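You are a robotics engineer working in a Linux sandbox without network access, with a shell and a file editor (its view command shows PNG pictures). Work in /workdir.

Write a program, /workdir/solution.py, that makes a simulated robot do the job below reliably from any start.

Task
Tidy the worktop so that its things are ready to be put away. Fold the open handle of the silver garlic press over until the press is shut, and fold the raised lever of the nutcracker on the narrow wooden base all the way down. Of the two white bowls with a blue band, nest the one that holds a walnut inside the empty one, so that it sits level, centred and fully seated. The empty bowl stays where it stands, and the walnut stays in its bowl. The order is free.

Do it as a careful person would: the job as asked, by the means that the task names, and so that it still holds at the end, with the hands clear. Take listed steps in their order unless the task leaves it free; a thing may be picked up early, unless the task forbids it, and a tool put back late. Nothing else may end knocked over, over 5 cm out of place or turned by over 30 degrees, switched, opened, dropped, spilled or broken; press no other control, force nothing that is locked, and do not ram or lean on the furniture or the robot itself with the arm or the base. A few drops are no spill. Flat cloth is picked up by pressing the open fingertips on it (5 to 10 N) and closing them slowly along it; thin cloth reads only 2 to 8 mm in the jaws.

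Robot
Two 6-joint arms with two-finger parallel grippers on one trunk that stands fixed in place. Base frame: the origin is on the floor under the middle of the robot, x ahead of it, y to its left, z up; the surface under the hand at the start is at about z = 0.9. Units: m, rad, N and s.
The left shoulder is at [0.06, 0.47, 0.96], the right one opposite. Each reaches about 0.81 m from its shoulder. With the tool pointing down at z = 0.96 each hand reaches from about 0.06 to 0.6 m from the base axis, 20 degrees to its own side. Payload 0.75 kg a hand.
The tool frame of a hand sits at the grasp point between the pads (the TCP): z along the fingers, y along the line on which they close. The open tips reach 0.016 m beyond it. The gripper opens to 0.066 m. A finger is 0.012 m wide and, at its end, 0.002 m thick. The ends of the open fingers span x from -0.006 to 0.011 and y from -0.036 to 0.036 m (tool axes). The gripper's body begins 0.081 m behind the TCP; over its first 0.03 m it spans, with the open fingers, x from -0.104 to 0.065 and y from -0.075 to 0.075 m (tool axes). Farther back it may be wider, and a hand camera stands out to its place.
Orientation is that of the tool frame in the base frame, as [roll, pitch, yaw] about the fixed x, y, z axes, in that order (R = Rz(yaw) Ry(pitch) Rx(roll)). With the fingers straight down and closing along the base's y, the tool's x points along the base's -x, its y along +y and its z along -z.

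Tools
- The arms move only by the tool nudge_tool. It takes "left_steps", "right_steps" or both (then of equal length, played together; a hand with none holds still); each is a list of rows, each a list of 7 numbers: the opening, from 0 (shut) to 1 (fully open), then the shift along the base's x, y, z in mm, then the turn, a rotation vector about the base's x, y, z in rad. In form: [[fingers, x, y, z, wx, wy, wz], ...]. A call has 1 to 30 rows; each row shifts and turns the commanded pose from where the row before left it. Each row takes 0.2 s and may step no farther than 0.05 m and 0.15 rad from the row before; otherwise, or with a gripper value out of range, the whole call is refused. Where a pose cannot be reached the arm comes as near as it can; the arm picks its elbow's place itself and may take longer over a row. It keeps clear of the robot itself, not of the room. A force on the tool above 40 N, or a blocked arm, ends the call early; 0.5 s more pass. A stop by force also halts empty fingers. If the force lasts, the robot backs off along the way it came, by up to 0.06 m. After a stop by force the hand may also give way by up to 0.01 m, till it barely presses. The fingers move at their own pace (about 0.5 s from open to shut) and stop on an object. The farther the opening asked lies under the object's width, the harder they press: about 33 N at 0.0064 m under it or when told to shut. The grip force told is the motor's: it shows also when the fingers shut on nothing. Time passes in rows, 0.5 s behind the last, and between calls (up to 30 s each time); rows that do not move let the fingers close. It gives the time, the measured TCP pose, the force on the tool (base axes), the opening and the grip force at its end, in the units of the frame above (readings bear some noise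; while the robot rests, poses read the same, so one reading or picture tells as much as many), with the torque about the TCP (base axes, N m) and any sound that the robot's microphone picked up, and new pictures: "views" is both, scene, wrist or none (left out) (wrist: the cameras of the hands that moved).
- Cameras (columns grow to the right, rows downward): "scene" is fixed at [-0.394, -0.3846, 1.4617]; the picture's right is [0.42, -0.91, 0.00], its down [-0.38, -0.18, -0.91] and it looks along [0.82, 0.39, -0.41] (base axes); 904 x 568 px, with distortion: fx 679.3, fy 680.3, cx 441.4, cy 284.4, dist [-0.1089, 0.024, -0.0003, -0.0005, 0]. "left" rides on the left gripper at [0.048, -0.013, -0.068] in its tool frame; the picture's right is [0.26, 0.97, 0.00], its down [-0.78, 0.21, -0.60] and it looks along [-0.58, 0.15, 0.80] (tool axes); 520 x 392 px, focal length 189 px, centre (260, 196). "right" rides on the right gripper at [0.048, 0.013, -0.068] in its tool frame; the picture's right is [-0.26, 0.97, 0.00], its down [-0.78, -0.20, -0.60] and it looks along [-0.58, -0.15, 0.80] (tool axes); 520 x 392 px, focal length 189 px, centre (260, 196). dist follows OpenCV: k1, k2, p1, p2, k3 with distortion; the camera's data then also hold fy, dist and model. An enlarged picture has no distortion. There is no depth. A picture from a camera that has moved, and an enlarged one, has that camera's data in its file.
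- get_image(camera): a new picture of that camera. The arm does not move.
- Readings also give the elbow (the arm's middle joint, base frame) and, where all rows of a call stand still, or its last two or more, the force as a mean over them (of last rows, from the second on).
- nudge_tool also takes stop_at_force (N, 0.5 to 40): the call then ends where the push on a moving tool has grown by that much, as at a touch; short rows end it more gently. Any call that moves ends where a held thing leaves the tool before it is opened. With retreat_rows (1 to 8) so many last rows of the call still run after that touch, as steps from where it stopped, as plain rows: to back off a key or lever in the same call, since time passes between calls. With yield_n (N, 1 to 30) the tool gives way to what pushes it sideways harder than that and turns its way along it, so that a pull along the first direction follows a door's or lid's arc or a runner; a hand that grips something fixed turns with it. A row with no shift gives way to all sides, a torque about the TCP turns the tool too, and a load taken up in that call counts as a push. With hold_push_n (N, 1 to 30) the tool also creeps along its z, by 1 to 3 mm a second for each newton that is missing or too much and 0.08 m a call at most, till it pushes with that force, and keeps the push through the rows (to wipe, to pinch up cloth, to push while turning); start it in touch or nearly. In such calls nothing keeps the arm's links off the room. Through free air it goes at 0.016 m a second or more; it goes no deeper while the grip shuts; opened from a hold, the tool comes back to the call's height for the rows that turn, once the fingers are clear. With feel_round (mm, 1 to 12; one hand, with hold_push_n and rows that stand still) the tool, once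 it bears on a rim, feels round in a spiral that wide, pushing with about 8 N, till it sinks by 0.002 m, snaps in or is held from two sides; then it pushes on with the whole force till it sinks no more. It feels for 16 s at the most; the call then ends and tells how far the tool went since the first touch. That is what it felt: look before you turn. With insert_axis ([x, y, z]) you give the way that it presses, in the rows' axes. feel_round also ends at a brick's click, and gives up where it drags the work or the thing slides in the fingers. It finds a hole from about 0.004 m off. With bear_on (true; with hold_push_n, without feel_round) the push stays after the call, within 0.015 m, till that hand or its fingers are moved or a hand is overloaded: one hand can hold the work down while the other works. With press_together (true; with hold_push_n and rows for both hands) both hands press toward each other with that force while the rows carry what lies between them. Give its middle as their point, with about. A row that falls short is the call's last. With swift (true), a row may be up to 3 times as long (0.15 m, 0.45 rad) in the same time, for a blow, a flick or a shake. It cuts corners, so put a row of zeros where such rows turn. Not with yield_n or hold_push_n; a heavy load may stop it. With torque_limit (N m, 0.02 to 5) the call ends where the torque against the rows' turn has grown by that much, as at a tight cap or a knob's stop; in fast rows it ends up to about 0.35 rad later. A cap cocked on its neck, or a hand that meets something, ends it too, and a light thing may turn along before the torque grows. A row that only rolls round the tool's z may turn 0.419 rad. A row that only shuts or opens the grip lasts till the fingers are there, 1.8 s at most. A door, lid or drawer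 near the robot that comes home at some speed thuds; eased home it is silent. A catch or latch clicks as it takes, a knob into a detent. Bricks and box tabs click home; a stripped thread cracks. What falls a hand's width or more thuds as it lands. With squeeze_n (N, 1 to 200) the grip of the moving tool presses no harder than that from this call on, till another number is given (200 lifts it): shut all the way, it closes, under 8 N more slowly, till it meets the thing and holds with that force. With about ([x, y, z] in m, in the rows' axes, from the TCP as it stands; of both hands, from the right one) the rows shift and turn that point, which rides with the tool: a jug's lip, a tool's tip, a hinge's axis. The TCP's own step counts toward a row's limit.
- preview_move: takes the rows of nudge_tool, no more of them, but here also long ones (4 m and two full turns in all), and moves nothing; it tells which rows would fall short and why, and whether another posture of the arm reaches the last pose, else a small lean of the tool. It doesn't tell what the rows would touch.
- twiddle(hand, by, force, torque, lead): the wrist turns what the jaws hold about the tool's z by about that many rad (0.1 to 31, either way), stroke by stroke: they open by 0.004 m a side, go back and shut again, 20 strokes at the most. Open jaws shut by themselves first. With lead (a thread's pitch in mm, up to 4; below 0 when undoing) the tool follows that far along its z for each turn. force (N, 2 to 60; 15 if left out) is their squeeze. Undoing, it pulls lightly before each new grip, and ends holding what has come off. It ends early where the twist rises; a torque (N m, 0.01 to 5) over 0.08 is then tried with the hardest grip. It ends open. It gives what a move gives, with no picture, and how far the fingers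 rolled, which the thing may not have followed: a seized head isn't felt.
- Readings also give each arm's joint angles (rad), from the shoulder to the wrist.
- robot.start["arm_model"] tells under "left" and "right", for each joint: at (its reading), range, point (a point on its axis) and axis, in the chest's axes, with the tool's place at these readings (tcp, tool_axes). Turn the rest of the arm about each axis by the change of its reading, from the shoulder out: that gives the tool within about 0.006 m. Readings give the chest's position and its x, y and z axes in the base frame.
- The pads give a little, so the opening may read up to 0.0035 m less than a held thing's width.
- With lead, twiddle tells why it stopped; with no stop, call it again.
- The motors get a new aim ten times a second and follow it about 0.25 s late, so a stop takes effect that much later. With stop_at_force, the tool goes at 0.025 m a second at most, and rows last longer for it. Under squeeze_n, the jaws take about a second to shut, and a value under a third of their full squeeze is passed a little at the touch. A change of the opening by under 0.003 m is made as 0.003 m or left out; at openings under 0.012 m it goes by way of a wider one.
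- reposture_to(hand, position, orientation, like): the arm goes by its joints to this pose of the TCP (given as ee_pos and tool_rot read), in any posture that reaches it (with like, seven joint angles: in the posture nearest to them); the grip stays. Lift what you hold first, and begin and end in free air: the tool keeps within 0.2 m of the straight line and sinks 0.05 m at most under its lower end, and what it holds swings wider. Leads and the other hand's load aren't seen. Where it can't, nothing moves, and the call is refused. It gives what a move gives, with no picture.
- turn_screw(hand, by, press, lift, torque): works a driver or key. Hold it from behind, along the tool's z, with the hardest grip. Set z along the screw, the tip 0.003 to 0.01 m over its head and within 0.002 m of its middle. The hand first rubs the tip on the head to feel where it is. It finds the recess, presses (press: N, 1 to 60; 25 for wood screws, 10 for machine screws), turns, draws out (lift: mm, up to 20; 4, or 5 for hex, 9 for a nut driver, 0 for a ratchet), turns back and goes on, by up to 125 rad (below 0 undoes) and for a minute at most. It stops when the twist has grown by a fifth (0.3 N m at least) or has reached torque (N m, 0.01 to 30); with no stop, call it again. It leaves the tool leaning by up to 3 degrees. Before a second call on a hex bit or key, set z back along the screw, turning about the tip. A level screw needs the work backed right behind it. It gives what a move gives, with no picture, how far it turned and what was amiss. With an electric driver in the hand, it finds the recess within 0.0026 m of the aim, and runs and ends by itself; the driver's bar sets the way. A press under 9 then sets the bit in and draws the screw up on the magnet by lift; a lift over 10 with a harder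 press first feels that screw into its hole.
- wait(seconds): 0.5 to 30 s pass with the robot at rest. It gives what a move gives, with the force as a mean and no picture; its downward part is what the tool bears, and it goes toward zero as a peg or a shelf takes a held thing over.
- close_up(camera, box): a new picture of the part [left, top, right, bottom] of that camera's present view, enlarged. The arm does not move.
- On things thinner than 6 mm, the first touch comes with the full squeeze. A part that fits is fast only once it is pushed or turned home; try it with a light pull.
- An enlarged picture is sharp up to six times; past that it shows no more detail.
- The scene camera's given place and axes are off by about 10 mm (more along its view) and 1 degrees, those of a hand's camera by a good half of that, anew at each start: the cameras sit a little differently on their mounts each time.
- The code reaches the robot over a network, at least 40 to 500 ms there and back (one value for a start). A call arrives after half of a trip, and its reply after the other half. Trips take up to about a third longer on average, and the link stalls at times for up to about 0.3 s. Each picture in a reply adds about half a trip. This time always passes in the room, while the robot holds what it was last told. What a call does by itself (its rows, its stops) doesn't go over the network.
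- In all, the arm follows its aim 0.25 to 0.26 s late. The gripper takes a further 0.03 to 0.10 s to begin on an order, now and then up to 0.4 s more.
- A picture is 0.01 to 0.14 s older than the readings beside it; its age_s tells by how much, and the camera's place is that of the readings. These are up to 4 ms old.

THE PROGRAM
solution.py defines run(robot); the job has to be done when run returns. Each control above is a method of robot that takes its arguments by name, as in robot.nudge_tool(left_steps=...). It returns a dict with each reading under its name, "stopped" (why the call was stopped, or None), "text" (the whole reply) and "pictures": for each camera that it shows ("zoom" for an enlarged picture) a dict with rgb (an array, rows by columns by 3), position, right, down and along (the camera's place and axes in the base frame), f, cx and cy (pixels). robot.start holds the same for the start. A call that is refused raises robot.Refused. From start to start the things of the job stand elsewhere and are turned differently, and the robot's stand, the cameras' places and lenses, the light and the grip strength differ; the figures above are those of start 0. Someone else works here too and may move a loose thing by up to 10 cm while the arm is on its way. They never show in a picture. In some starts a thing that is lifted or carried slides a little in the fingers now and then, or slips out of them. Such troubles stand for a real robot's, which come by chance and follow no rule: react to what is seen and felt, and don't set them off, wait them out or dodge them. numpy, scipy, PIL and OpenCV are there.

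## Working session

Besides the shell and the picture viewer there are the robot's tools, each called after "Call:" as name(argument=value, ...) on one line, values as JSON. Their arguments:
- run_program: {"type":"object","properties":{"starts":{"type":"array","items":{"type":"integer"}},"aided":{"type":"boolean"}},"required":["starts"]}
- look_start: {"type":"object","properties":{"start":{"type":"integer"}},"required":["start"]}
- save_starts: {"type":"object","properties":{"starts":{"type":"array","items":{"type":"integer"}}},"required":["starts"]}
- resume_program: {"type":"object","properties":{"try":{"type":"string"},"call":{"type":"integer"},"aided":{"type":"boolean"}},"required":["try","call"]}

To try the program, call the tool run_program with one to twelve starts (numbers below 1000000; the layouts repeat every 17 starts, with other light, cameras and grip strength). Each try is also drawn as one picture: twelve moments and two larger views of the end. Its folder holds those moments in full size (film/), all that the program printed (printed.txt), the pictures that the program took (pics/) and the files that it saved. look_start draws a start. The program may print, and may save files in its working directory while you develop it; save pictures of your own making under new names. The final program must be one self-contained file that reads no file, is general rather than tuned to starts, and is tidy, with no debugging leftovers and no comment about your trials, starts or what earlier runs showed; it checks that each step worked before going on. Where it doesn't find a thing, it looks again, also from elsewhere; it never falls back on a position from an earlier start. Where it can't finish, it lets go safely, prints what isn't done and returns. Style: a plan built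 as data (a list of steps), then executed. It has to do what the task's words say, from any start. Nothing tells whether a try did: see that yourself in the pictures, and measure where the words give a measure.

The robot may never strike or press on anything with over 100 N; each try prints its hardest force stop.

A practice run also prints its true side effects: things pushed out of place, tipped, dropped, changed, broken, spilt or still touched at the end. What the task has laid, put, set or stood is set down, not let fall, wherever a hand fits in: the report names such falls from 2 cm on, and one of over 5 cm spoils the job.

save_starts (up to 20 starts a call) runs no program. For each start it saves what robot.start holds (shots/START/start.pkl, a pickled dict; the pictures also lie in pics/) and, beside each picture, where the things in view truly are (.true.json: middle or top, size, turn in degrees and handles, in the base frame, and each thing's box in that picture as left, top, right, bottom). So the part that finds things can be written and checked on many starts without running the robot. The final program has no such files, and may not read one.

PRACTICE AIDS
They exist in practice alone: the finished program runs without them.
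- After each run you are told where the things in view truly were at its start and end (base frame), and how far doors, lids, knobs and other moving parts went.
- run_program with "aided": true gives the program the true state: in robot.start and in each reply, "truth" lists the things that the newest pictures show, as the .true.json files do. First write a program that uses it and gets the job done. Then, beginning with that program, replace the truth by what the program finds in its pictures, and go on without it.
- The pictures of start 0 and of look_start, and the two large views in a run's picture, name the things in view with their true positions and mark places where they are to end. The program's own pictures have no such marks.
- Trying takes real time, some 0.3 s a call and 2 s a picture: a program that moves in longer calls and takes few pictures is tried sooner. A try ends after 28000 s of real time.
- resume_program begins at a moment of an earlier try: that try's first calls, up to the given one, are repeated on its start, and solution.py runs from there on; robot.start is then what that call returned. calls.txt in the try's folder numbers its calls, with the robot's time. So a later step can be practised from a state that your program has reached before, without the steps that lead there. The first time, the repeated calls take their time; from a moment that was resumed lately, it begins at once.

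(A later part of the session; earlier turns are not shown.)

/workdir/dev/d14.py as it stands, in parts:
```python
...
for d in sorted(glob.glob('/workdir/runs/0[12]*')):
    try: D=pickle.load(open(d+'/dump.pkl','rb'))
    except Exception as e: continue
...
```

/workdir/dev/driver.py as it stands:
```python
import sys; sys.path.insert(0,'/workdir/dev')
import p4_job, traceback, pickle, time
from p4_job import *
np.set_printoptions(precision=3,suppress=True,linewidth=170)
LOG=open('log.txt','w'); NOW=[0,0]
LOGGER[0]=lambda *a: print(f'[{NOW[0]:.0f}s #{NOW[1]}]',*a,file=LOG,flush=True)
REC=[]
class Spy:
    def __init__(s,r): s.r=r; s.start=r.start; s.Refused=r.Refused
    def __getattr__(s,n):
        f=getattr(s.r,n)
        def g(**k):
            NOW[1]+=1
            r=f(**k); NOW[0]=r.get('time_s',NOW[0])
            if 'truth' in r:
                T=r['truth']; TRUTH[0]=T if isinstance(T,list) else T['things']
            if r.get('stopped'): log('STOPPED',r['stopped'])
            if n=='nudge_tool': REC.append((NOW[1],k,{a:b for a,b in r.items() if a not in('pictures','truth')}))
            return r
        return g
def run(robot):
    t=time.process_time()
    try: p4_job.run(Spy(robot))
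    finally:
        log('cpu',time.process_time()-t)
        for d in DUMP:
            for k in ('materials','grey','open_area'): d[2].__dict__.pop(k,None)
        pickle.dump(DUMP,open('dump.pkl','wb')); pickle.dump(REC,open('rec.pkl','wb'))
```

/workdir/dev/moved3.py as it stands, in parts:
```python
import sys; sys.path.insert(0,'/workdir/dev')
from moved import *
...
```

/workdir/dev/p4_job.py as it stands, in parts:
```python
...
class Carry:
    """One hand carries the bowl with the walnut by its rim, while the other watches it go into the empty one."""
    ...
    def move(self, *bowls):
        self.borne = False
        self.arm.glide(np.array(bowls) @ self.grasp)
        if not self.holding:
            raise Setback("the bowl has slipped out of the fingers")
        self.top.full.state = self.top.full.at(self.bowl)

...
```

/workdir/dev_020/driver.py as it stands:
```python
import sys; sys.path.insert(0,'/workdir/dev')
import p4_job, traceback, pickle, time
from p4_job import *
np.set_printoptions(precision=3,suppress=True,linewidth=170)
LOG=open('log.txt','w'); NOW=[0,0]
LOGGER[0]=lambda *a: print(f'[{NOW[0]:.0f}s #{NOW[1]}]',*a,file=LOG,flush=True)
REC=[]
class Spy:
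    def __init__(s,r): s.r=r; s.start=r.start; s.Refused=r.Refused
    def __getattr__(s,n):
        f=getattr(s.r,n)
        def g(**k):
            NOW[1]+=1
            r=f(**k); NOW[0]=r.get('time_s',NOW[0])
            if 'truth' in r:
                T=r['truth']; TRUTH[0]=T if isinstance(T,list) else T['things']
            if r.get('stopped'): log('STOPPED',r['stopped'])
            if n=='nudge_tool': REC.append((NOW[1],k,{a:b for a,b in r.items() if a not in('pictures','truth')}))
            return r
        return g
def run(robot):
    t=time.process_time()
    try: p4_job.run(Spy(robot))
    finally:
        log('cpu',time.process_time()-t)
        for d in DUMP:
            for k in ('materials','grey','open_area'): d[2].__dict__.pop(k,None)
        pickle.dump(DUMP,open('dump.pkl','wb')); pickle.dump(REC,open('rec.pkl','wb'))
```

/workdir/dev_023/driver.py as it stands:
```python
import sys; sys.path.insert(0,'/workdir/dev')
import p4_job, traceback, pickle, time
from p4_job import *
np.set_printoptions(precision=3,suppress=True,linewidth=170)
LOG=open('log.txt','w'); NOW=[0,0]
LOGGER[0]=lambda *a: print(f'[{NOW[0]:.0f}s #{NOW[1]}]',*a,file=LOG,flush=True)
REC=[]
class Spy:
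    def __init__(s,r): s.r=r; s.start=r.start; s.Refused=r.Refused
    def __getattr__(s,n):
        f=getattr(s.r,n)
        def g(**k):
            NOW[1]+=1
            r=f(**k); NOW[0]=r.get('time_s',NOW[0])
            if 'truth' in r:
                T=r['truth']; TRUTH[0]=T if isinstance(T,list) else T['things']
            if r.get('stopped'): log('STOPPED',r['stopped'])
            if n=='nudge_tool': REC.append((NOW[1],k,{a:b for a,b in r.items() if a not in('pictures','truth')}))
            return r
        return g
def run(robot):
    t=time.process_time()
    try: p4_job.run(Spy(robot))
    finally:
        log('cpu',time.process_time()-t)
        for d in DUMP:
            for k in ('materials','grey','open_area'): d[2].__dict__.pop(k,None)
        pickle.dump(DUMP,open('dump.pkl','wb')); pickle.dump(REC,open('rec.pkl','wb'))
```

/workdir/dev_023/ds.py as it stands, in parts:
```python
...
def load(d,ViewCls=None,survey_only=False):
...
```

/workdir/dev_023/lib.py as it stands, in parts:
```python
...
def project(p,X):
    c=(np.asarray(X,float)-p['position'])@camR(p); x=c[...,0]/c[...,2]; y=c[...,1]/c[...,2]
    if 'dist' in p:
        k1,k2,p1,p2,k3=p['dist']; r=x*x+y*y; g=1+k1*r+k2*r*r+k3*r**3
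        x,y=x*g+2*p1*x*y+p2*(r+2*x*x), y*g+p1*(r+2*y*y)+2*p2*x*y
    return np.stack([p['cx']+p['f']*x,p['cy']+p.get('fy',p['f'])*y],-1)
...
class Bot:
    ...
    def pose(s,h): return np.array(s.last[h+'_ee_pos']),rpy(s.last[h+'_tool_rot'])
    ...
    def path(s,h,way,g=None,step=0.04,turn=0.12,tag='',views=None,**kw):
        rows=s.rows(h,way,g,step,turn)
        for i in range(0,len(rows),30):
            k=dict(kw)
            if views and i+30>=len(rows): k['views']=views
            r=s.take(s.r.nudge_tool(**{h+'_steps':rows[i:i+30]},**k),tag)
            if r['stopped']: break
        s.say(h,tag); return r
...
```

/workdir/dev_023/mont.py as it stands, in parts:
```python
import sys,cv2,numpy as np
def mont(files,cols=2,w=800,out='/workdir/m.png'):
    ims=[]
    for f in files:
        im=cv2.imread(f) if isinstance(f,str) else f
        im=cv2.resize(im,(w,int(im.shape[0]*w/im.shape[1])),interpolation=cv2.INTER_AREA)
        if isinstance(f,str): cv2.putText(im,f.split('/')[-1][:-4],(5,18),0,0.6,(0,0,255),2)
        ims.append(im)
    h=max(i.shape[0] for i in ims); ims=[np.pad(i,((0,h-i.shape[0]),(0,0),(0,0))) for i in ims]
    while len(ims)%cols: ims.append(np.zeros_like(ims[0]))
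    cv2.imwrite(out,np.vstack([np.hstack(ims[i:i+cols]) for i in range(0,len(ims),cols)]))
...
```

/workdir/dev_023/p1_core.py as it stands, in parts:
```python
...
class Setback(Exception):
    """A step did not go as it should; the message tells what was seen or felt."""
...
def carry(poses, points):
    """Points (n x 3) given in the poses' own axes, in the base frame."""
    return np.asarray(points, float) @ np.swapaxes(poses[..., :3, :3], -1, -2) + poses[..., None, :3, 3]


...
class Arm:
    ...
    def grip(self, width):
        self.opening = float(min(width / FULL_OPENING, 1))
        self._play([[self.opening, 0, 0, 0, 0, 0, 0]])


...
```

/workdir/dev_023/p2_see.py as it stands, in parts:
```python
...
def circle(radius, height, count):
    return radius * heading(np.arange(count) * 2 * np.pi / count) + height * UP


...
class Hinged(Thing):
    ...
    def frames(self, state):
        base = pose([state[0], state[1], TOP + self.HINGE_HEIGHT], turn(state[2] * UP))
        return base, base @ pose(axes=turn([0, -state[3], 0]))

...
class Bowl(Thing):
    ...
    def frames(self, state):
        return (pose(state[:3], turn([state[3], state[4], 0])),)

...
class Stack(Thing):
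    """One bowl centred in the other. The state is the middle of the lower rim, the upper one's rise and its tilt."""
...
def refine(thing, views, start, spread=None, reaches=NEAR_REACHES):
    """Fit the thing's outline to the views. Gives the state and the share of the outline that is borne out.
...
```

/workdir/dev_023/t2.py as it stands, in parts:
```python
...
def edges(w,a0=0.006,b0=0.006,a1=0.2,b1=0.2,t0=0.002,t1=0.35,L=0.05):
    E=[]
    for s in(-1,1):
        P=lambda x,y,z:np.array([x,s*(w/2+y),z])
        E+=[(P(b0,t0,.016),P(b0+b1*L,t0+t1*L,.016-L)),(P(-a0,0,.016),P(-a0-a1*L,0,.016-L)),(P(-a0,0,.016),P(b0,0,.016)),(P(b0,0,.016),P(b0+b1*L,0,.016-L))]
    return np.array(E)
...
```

```bash
cd /workdir; cat dev/driver.py > dev/driver_drop.py; cat >> dev/driver_drop.py <<'EOF'

# ---- practice only: let the bowl go once above its seat, somewhat off centre
import os, re
SEED=int((re.findall(r'start(\d+)',os.getcwd()) or [int(time.time())%1000])[-1]); RNG=np.random.default_rng(SEED)
DONE=set(); _hover=p4_job.Carry.hover
def hover(self,axes,heights):
    if not DONE:
        DONE.add(1); a=RNG.uniform(0,6.28); r=[0.0,0.012,0.022,0.035][SEED%4]
        self.move(pose(self.seat+[r*np.cos(a),r*np.sin(a),0.055],axes)); log('FAULT drop',r,np.degrees(a))
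        self.arm.grip(0.02)
        raise Setback('forced drop')
    _hover(self,axes,heights)
p4_job.Carry.hover=hover
EOF
cp dev/driver_drop.py solution.py
```

```text
(no output)
```

Call:
run_program(starts=[172,173,174,175], aided=true)

```text
start 172: the program ran to its end; ended at 392 s after 181 calls; force stops 0; side effects: none; picture: runs/025_start172/film.png
truly, at the start (base frame, m): garlic press handle middle [0.44, 0.047, 0.966], turned to 150.0 degrees (shut 0.0, open 150.0); nutcracker lever middle [0.658, -0.257, 1.105], turned to -79.9 degrees (shut -80.0, open 7.0); bowl middle [0.377, -0.192, 0.935], turned -90.0 degrees; coffee mill crank middle [0.66, -0.452, 1.103], turned to 0.0 degrees (shut 0.0, open 360.0); walnut middle [0.376, -0.203, 0.918], turned -91.0 degrees; garlic press middle [0.44, 0.192, 0.914], turned -90.0 degrees; sponge middle [0.48, -0.78, 0.916]; lever nutcracker middle [0.58, -0.257, 0.936], turned -90.0 degrees
truly, at the end (base frame, m): garlic press handle middle [0.439, 0.179, 0.931], turned to -0.0 degrees (shut 0.0, open 150.0); nutcracker lever middle [0.539, -0.257, 0.945], turned to 7.0 degrees (shut -80.0, open 7.0); bowl middle [0.66, -0.044, 0.953], turned -81.0 degrees; coffee mill crank middle [0.66, -0.452, 1.103], turned to 0.0 degrees (shut 0.0, open 360.0); sponge middle [0.48, -0.78, 0.916]; garlic press middle [0.438, 0.192, 0.914], turned -87.0 degrees; lever nutcracker middle [0.58, -0.257, 0.936], turned -90.0 degrees; kitchen scale tare button middle [0.614, -0.695, 0.919], slid to -0.0 (shut 0.0, open 0.002)
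truly, parts that move: garlic press handle turns from 0 (shut) to 150 (open) degrees: 150 at the start, -0 to 150 on the way, -0 at the end; nutcracker lever turns from -80 (shut) to 7 (open) degrees: -79.9 at the start, -79.9 to 7 on the way, 7 at the end; coffee mill crank turns from 0 (shut) to 360 (open) degrees: 0 at the start, 0 to 0 on the way, 0 at the end; top linen drawer slides from 0 (shut) to 400 (open) mm: 0 at the start, 0 to 0 on the way, 0 at the end; coffee mill drawer slides from 0 (shut) to 75 (open) mm: 0 at the start, 0 to 0 on the way, 0 at the end; kitchen scale tare button slides from 0 (shut) to 2 (open) mm: -0 at the start, -0 to -0 on the way, -0 at the end; pepper mill top turns from 0 (shut) to 360 (open) degrees: -0 at the start, -0 to -0 on the way, -0 at the end
Setback in finding the things: the right camera does not show its fingers clearly
Setback in nesting the bowls: forced drop

start 173: the program ran to its end; ended at 417 s after 199 calls; force stops 0; side effects: none; picture: runs/025_start173/film.png
truly, at the start (base frame, m): garlic press handle middle [0.39, 0.0, 0.966], turned to 150.0 degrees (shut 0.0, open 150.0); nutcracker lever middle [0.608, -0.304, 1.105], turned to -79.9 degrees (shut -80.0, open 7.0); bowl middle [0.327, -0.239, 0.935], turned -90.0 degrees; coffee mill crank middle [0.61, -0.502, 1.103], turned to 0.0 degrees (shut 0.0, open 360.0); walnut middle [0.326, -0.25, 0.918], turned -91.0 degrees; lever nutcracker middle [0.53, -0.304, 0.936], turned -90.0 degrees; orange half middle [0.615, 0.588, 0.931], turned -50.0 degrees; coffee mill middle [0.68, -0.49, 0.99], turned -80.0 degrees; garlic press middle [0.39, 0.145, 0.914], turned -90.0 degrees; small beech board middle [0.615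, 0.636, 0.906], turned -87.0 degrees; coffee mill drawer middle [0.67, -0.492, 0.929], slid to 0.0 (shut 0.0, open 0.075); orange half middle [0.615, 0.684, 0.931], turned -90.0 degrees
truly, at the end (base frame, m): garlic press handle middle [0.388, 0.131, 0.931], turned to -0.0 degrees (shut 0.0, open 150.0); nutcracker lever middle [0.489, -0.304, 0.945], turned to 7.0 degrees (shut -80.0, open 7.0); bowl middle [0.508, 0.039, 0.953], turned -124.0 degrees; coffee mill crank middle [0.61, -0.502, 1.103], turned to 0.0 degrees (shut 0.0, open 360.0); lever nutcracker middle [0.53, -0.304, 0.936], turned -90.0 degrees; orange half middle [0.615, 0.588, 0.931], turned -50.0 degrees; coffee mill middle [0.68, -0.49, 0.99], turned -80.0 degrees; garlic press middle [0.387, 0.145, 0.914], turned -87.0 degrees; small beech board middle [0.615, 0.636, 0.906], turned -87.0 degrees; coffee mill drawer middle [0.67, -0.492, 0.929], slid to 0.0 (shut 0.0, open 0.075); orange half middle [0.615, 0.684, 0.931], turned -90.0 degrees
truly, parts that move: garlic press handle turns from 0 (shut) to 150 (open) degrees: 150 at the start, -0 to 150 on the way, -0 at the end; nutcracker lever turns from -80 (shut) to 7 (open) degrees: -79.9 at the start, -79.9 to 7 on the way, 7 at the end; coffee mill crank turns from 0 (shut) to 360 (open) degrees: 0 at the start, 0 to 0 on the way, 0 at the end; coffee mill drawer slides from 0 (shut) to 75 (open) mm: 0 at the start, 0 to 0 on the way, 0 at the end; pepper mill top turns from 0 (shut) to 360 (open) degrees: -0 at the start, -0 to -0 on the way, -0 at the end; citrus press lever turns from -75 (shut) to 8 (open) degrees: -74.9 at the start, -74.9 to -74.9 on the way, -74.9 at the end
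Setback in nesting the bowls: forced drop

start 174: the program ran to its end; ended at 435 s after 221 calls; force stops 0; side effects: none; picture: runs/025_start174/film.png
truly, at the start (base frame, m): garlic press handle middle [0.44, 0.027, 0.966], turned to 150.0 degrees (shut 0.0, open 150.0); nutcracker lever middle [0.658, -0.277, 1.105], turned to -79.9 degrees (shut -80.0, open 7.0); bowl middle [0.377, -0.212, 0.935], turned -90.0 degrees; walnut middle [0.376, -0.223, 0.918], turned -91.0 degrees; coffee mill crank middle [0.66, -0.452, 1.103], turned to 0.0 degrees (shut 0.0, open 360.0); lever nutcracker middle [0.58, -0.277, 0.936], turned -90.0 degrees; garlic press middle [0.44, 0.172, 0.914], turned -90.0 degrees; sponge middle [0.48, -0.78, 0.916]
truly, at the end (base frame, m): garlic press handle middle [0.438, 0.158, 0.931], turned to -0.0 degrees (shut 0.0, open 150.0); nutcracker lever middle [0.539, -0.277, 0.945], turned to 7.0 degrees (shut -80.0, open 7.0); bowl middle [0.639, -0.107, 0.954], turned -84.0 degrees; coffee mill crank middle [0.66, -0.452, 1.103], turned to 0.0 degrees (shut 0.0, open 360.0); garlic press middle [0.438, 0.171, 0.914], turned -87.0 degrees; lever nutcracker middle [0.58, -0.277, 0.936], turned -90.0 degrees; sponge middle [0.48, -0.78, 0.916]
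truly, parts that move: garlic press handle turns from 0 (shut) to 150 (open) degrees: 150 at the start, -0 to 150 on the way, -0 at the end; nutcracker lever turns from -80 (shut) to 7 (open) degrees: -79.9 at the start, -79.9 to 7 on the way, 7 at the end; coffee mill crank turns from 0 (shut) to 360 (open) degrees: 0 at the start, 0 to 0 on the way, 0 at the end; top linen drawer slides from 0 (shut) to 400 (open) mm: 0 at the start, 0 to 0 on the way, 0 at the end; coffee mill drawer slides from 0 (shut) to 75 (open) mm: 0 at the start, 0 to 0 on the way, 0 at the end; pepper mill top turns from 0 (shut) to 360 (open) degrees: -0 at the start, -0 to -0 on the way, -0 at the end
Setback in nesting the bowls: forced drop

start 175: the program ran to its end; ended at 487 s after 232 calls; force stops 0; side effects: mixing bowl tipped; picture: runs/025_start175/film.png
truly, at the start (base frame, m): garlic press handle middle [0.39, 0.077, 0.966], turned to 150.0 degrees (shut 0.0, open 150.0); nutcracker lever middle [0.608, -0.227, 1.105], turned to -79.9 degrees (shut -80.0, open 7.0); bowl middle [0.327, -0.162, 0.935], turned -90.0 degrees; bowl top [0.5, -0.008, 0.904], turned -162.0 degrees; coffee mill crank middle [0.61, -0.402, 1.103], turned to 0.0 degrees (shut 0.0, open 360.0); garlic press middle [0.39, 0.222, 0.914], turned -90.0 degrees; sponge middle [0.43, -0.73, 0.916]; walnut middle [0.326, -0.173, 0.918], turned -91.0 degrees; kitchen scale tare button middle [0.564, -0.645, 0.919], slid to -0.0 (shut 0.0, open 0.002); lever nutcracker middle [0.53, -0.227, 0.936], turned -90.0 degrees; coffee mill middle [0.68, -0.39, 0.99], turned -80.0 degrees; orange half middle [0.615, 0.665, 0.931], turned -50.0 degrees; coffee mill drawer middle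 [0.67, -0.392, 0.929], slid to 0.0 (shut 0.0, open 0.075); kitchen scale middle [0.65, -0.59, 0.909], turned -90.0 degrees
truly, at the end (base frame, m): garlic press handle middle [0.39, 0.208, 0.931], turned to -0.0 degrees (shut 0.0, open 150.0); nutcracker lever middle [0.489, -0.227, 0.945], turned to 7.0 degrees (shut -80.0, open 7.0); bowl middle [0.489, -0.016, 0.977], turned -99.0 degrees; coffee mill crank middle [0.61, -0.402, 1.103], turned to 0.0 degrees (shut 0.0, open 360.0); sponge middle [0.43, -0.73, 0.916]; kitchen scale tare button middle [0.564, -0.645, 0.919], slid to -0.0 (shut 0.0, open 0.002); garlic press middle [0.39, 0.222, 0.914], turned -90.0 degrees; orange half middle [0.615, 0.665, 0.931], turned -50.0 degrees; kitchen scale middle [0.65, -0.59, 0.909], turned -90.0 degrees; lever nutcracker middle [0.53, -0.227, 0.936], turned -90.0 degrees; coffee mill middle [0.68, -0.39, 0.99], turned -80.0 degrees; coffee mill drawer middle [0.67, -0.392, 0.929], slid to 0.0 (shut 0.0, open 0.075)
truly, parts that move: garlic press handle turns from 0 (shut) to 150 (open) degrees: 150 at the start, -0 to 150 on the way, -0 at the end; nutcracker lever turns from -80 (shut) to 7 (open) degrees: -79.9 at the start, -79.9 to 7 on the way, 7 at the end; coffee mill crank turns from 0 (shut) to 360 (open) degrees: 0 at the start, 0 to 0 on the way, 0 at the end; kitchen scale tare button slides from 0 (shut) to 2 (open) mm: -0 at the start, -0 to -0 on the way, -0 at the end; coffee mill drawer slides from 0 (shut) to 75 (open) mm: 0 at the start, 0 to 0 on the way, 0 at the end; top linen drawer slides from 0 (shut) to 400 (open) mm: 0 at the start, 0 to 0 on the way, 0 at the end; pepper mill top turns from 0 (shut) to 360 (open) degrees: -0 at the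 start, -0 to -0 on the way, -0 at the end; middle linen drawer slides from 0 (shut) to 400 (open) mm: 0 at the start, 0 to 0 on the way, 0 at the end
Setback in nesting the bowls: forced drop
Setback in nesting the bowls: the bowl with the walnut is not where it was
Setback in nesting the bowls: the bowl with the walnut is not to be seen
Setback in nesting the bowls: the bowl with the walnut is not to be seen
Setback in nesting the bowls: the bowl with the walnut is not to be seen
Setback in seeing the walnut in its bowl: the worktop has been searched from all sides
Setback in nesting the bowls: the worktop has been searched from all sides
Setback in seeing the walnut in its bowl: the worktop has been searched from all sides
Not done: nesting the bowls
Not done: seeing the walnut in its bowl
```

```bash
cd /workdir; for s in 172 173 174; do echo == $s; grep -E "FAULT|SETBACK|confirm bowl|STOPPED|stack|width" runs/025_start$s/log.txt | cut -c1-150; done; echo == 175; sed -n '/FAULT/,$p' runs/025_start175/log.txt | cut -c1-150 | head -30; ls runs/025_start175/pics | tail -75 | grep png | tr '\n' ' '
```

```text
== 172
[38s #23] SETBACK the right camera does not show its fingers clearly
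[340s #157] confirm bowl with the walnut share 0.42 moved 0.5
[346s #161] confirm bowl with the walnut share 0.33 moved 1.2
[351s #164] width 0.0064
[366s #171] FAULT drop 0.0 61.251510520516014
[374s #176] SETBACK forced drop
[386s #180] stack [ 0.66  -0.051  0.97 ] rise 18.4 share 0.98 [0.05  0.147]
== 173
[282s #127] confirm bowl with the walnut share 0.31 moved 1.5
[288s #131] confirm bowl with the walnut share 0.22 moved 1.0
[293s #134] width 0.0048
[312s #143] FAULT drop 0.012 24.57784142697686
[319s #148] SETBACK forced drop
[336s #154] stack [0.512 0.035 0.971] rise 28.0 share 1.00 [ 4.528 -5.061]
[351s #159] confirm bowl with the walnut share 0.41 moved 1.3
[357s #163] confirm bowl with the walnut share 0.44 moved 1.6
[362s #166] width 0.0054
[389s #189] stack [0.511 0.037 0.97 ] rise 18.5 share 0.88 [0.897 0.782]
[411s #198] stack [0.513 0.036 0.97 ] rise 18.0 share 0.87 [-0.152  0.379]
== 174
[277s #128] confirm bowl with the walnut share 0.43 moved 1.1
[283s #132] confirm bowl with the walnut share 0.47 moved 1.7
[287s #135] width 0.0065
[303s #142] FAULT drop 0.022 331.30238161981515
[310s #147] SETBACK forced drop
[326s #153] stack [ 0.641 -0.1    0.97 ] rise 32.5 share 0.95 [ -5.04  -14.396]
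[341s #159] confirm bowl with the walnut share 0.43 moved 3.7
[346s #163] confirm bowl with the walnut share 0.27 moved 1.6
[355s #166] width 0.0044
[381s #188] stack [ 0.646 -0.107  0.969] rise 26.7 share 0.97 [-0.355 -1.519]
[386s #192] width 0.0044
[408s #211] stack [ 0.644 -0.106  0.97 ] rise 19.0 share 0.97 [-0.436 -0.909]
[428s #220] stack [ 0.643 -0.105  0.971] rise 18.6 share 0.90 [ 0.239 -1.324]
== 175
[312s #146] FAULT drop 0.035 202.67800231663423
[320s #151] SETBACK forced drop
[330s #155]    bowl with the walnut score 0.70 share 0.61 support 0.22 [ 0.506 -0.003  0.976  0.019 -0.07 ]
[330s #155]    bowl with the walnut score 0.39 share 0.43 support 0.08 [ 0.574  0.011  1.001 -0.102  0.106]
[343s #160] SETBACK the bowl with the walnut is not where it was
[381s #183]    bowl with the walnut score 0.40 share 0.73 support 0.38 [ 0.507 -0.002  0.97   0.001 -0.002]
[381s #183]    walnut [ 0.507 -0.002  0.97 ] 0.0
[381s #183] SETBACK the bowl with the walnut is not to be seen
[429s #207]    bowl with the walnut score 0.55 share 0.72 support 0.33 [ 0.507 -0.002  0.971  0.015 -0.01 ]
[429s #207]    walnut [ 0.507 -0.002  0.971] 0.0
[429s #207] SETBACK the bowl with the walnut is not to be seen
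[478s #231] SETBACK the bowl with the walnut is not to be seen
[478s #231] SETBACK the worktop has been searched from all sides
[478s #231] SETBACK the worktop has been searched from all sides
[478s #231] SETBACK the worktop has been searched from all sides
[486s #232] cpu 58.540467766999996
189_right.png 191_right.png 193_left.png 195_left.png 198_left.png 200_left.png 202_left.png 204_left.png 206_right.png 209_right.png 211_right.png 213_right.png 215_right.png 217_right.png 220_left.png 222_left.png 224_left.png 226_left.png 228_left.png 230_left.png 233_right.png 235_right.png 237_right.png 239_right.png 241_right.png 243_right.png 246_left.png 248_left.png 250_left.png 252_left.png 254_left.png 256_left.png 259_right.png 261_right.png 263_right.png 265_right.png 267_right.png 269_right.png 
```

View /workdir/runs/025_start175/film.png

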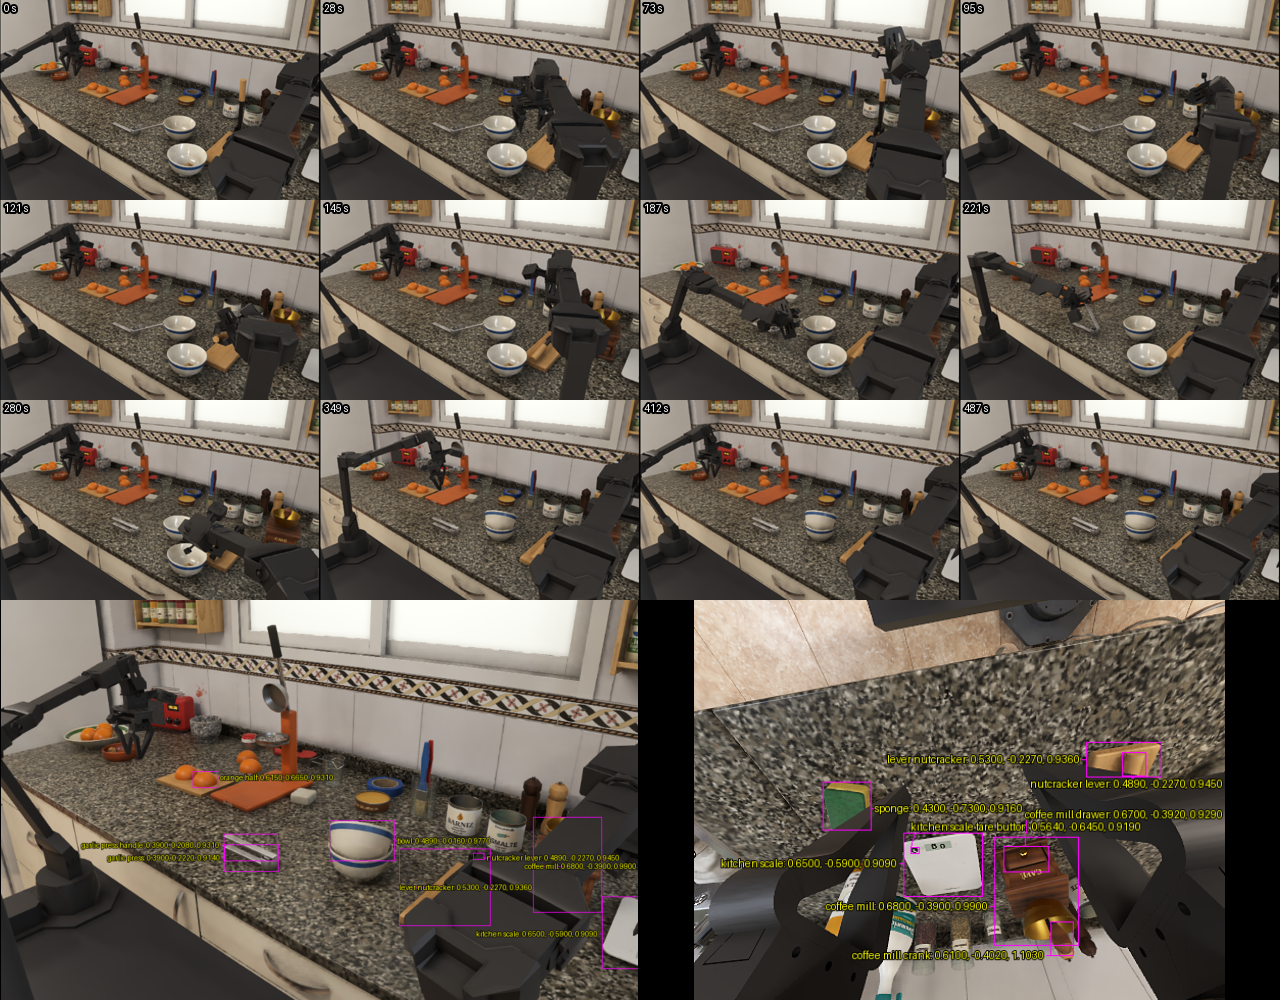

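```bash
cd /workdir; cat > dev/d15.py <<'EOF'
import sys,pickle,time; sys.path.insert(0,'/workdir/dev')
from p4_job import *
np.set_printoptions(precision=3,suppress=True,linewidth=170)
D=pickle.load(open(sys.argv[1]+'/dump.pkl','rb'))
empty=[e[4] for e in D if e[0]=='watch'][-1] if len(sys.argv)<3 else None
k0=max(i for i,e in enumerate(D) if e[0]=='watch')
outs=[]
for e in D[k0+1:]:
    if e[0]!='look' or 'bowl' not in e[1]: continue
    view=e[2]; t=time.time(); res=[]
    for tilt in (0.35,0.6,0.85):
        for ax in circle(tilt,0,12):
            st,sh=refine(Stack(),[view],np.r_[empty[:3],0.035,ax[:2]],[.005,.005,.002,.01,.15,.15],FAR_REACHES[1:])
            res.append((sh,tilt,st))
    res.sort(key=lambda r:-r[0]); print('look',view.origin,'%.1fs'%(time.time()-t))
    for r in res[:8]: print('  %.2f'%r[0],r[1],r[2])
    im=view.rgb.copy(); st=res[0][2]
    for fr,parts in zip(Stack().frames(st),Stack.PARTS):
        for m,p,_,_ in parts[0].edges((view.origin-fr[:3,3])@fr[:3,:3]):
            if len(p):
                for q in view.project(carry(fr,p)).astype(int): cv2.circle(im,tuple(map(int,q)),0,(255,0,0),-1)
    outs.append(im)
from PIL import Image
Image.fromarray(np.hstack(outs)).save('/workdir/m.png')
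EOF
python3 dev/d15.py runs/025_start175; ls runs/025_start172/pics | grep png | head -30 | tr '\n' ' '; sed -n 1,30p dev/mount.py
```

```text
look [ 0.334 -0.082  1.137] 3.2s
  0.73 0.6 [ 0.505 -0.002  0.973  0.042 -0.263  0.575]
  0.64 0.85 [ 0.503 -0.002  0.974  0.037 -0.295  0.632]
  0.43 0.6 [ 0.508 -0.002  0.97   0.031  0.417 -0.504]
  0.43 0.35 [ 0.503 -0.003  0.975  0.014  0.128 -0.526]
  0.42 0.35 [ 0.506 -0.003  0.972  0.043 -0.189  0.41 ]
  0.42 0.85 [ 0.504 -0.001  0.971  0.033  0.068 -0.726]
  0.41 0.35 [ 0.506 -0.003  0.972  0.043 -0.188  0.411]
  0.41 0.6 [ 0.505 -0.001  0.971  0.033  0.068 -0.697]
look [ 0.371 -0.129  1.138] 2.9s
  0.79 0.6 [ 0.505 -0.003  0.973  0.039 -0.285  0.621]
  0.79 0.85 [ 0.505 -0.003  0.973  0.039 -0.285  0.622]
  0.51 0.35 [ 0.509 -0.002  0.969  0.034  0.505 -0.064]
  0.46 0.35 [ 0.502 -0.001  0.971  0.045 -0.205  0.509]
  0.44 0.6 [ 0.502 -0.002  0.974  0.032  0.308 -0.694]
  0.43 0.35 [ 0.506 -0.002  0.971  0.042 -0.19   0.498]
  0.42 0.35 [ 0.506 -0.003  0.972  0.034  0.395 -0.333]
  0.40 0.85 [ 0.502 -0.001  0.972  0.034  0.034 -0.632]
look [ 0.421 -0.161  1.135] 3.0s
  0.70 0.85 [ 0.505 -0.003  0.972  0.031 -0.381  0.689]
  0.69 0.6 [ 0.506 -0.004  0.974  0.038 -0.294  0.628]
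  0.54 0.6 [ 0.506 -0.003  0.973  0.044 -0.232  0.617]
  0.45 0.35 [ 0.507 -0.001  0.97   0.034  0.249 -0.256]
  0.39 0.35 [ 0.506 -0.001  0.97   0.029  0.338 -0.269]
  0.39 0.6 [ 0.504 -0.002  0.972  0.032  0.421 -0.438]
  0.39 0.6 [ 0.506 -0.003  0.972  0.027  0.786 -0.258]
  0.38 0.35 [ 0.508 -0.001  0.97   0.036  0.325 -0.002]
000_left.png 000_right.png 000_scene.png 001_left.png 003_left.png 006_left.png 008_left.png 011_left.png 013_left.png 016_right.png 018_right.png 021_right.png 023_right.png 026_right.png 028_right.png 031_left.png 033_left.png 036_left.png 038_left.png 041_left.png 043_left.png 046_right.png 048_right.png 051_right.png 053_right.png 056_right.png 058_right.png 062_right.png 067_right.png 077_right.png from lib import *
from scipy.optimize import least_squares
def finger_edges(w):
    out=[];tan=[];ins=[]
    for s in(-1,1):
        m=np.array([1,s,1.]); o=np.array([0,w/2,0.016])
        for A,B,n in [((.0074,.0025,0),(.0190,.0092,-.04),20),((-.0022,0,0),(-.0088,0,-.04),20),((-.0022,0,0),(.0074,0,0),8)]:
            A=(o+A)*m;B=(o+B)*m
            for f in (np.arange(n)+1)/(n+1): out.append(A+f*(B-A)); tan.append(unit(B-A)); ins.append((o+[.002,.004,-.02])*m)
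    return np.array(out),np.array(tan),np.array(ins)
def mount(p,t,R,w=0.066):
    c0=R.T@(p['position']-t); R0=R.T@camR(p); X,T,I=finger_edges(w)
    def pr(X,e):
        x=(X-c0-e[...,None,:])@R0
        return np.stack([p['cx']+p['f']*x[...,0]/x[...,2],p['cy']+p['f']*x[...,1]/x[...,2]],-1)
    def nor(e):
        u=pr(X,e); t=pr(X+1e-4*T,e)-u; n=np.c_[t[:,1],-t[:,0]]; n/=np.linalg.norm(n,axis=1)[:,None]
        return u,n*np.sign(((u-pr(I,e))*n).sum(1))[:,None]
    g0=np.log(p['rgb'].astype(np.float32).mean(2)+15); g=cv2.GaussianBlur(g0,(0,0),1.2); n=nor(np.zeros(3))[1]
    G=np.stack(np.meshgrid(np.arange(-20,21,1.5),np.arange(-20,21,1.5),np.arange(-30,31,2.5)),-1).reshape(-1,3)/1000@R0.T
    u=pr(X,G); sc=np.clip(sample(g,u+3*n)-sample(g,u-3*n),-.5,.6).mean(1)-0.5*sample(g,u-3*n).mean(1); e=G[sc.argmax()]
    for W in(5,3,2,2):
        u,n=nor(e); s=np.arange(-W-2,W+2.01,.25); f=np.exp(sample(cv2.GaussianBlur(g0,(0,0),0.6),u[:,None]+s[None,:,None]*n[:,None]))
        k=((f[:,12:-4]-f[:,4:-12])/f[:,:-16]**1.5).argmax(1); o=u+s[8:-8][k][:,None]*n
        e=least_squares(lambda e:((pr(X,e)-o)*n).sum(1),e,loss='soft_l1',f_scale=.5,x_scale=.001).x
    return c0+e,R0
```

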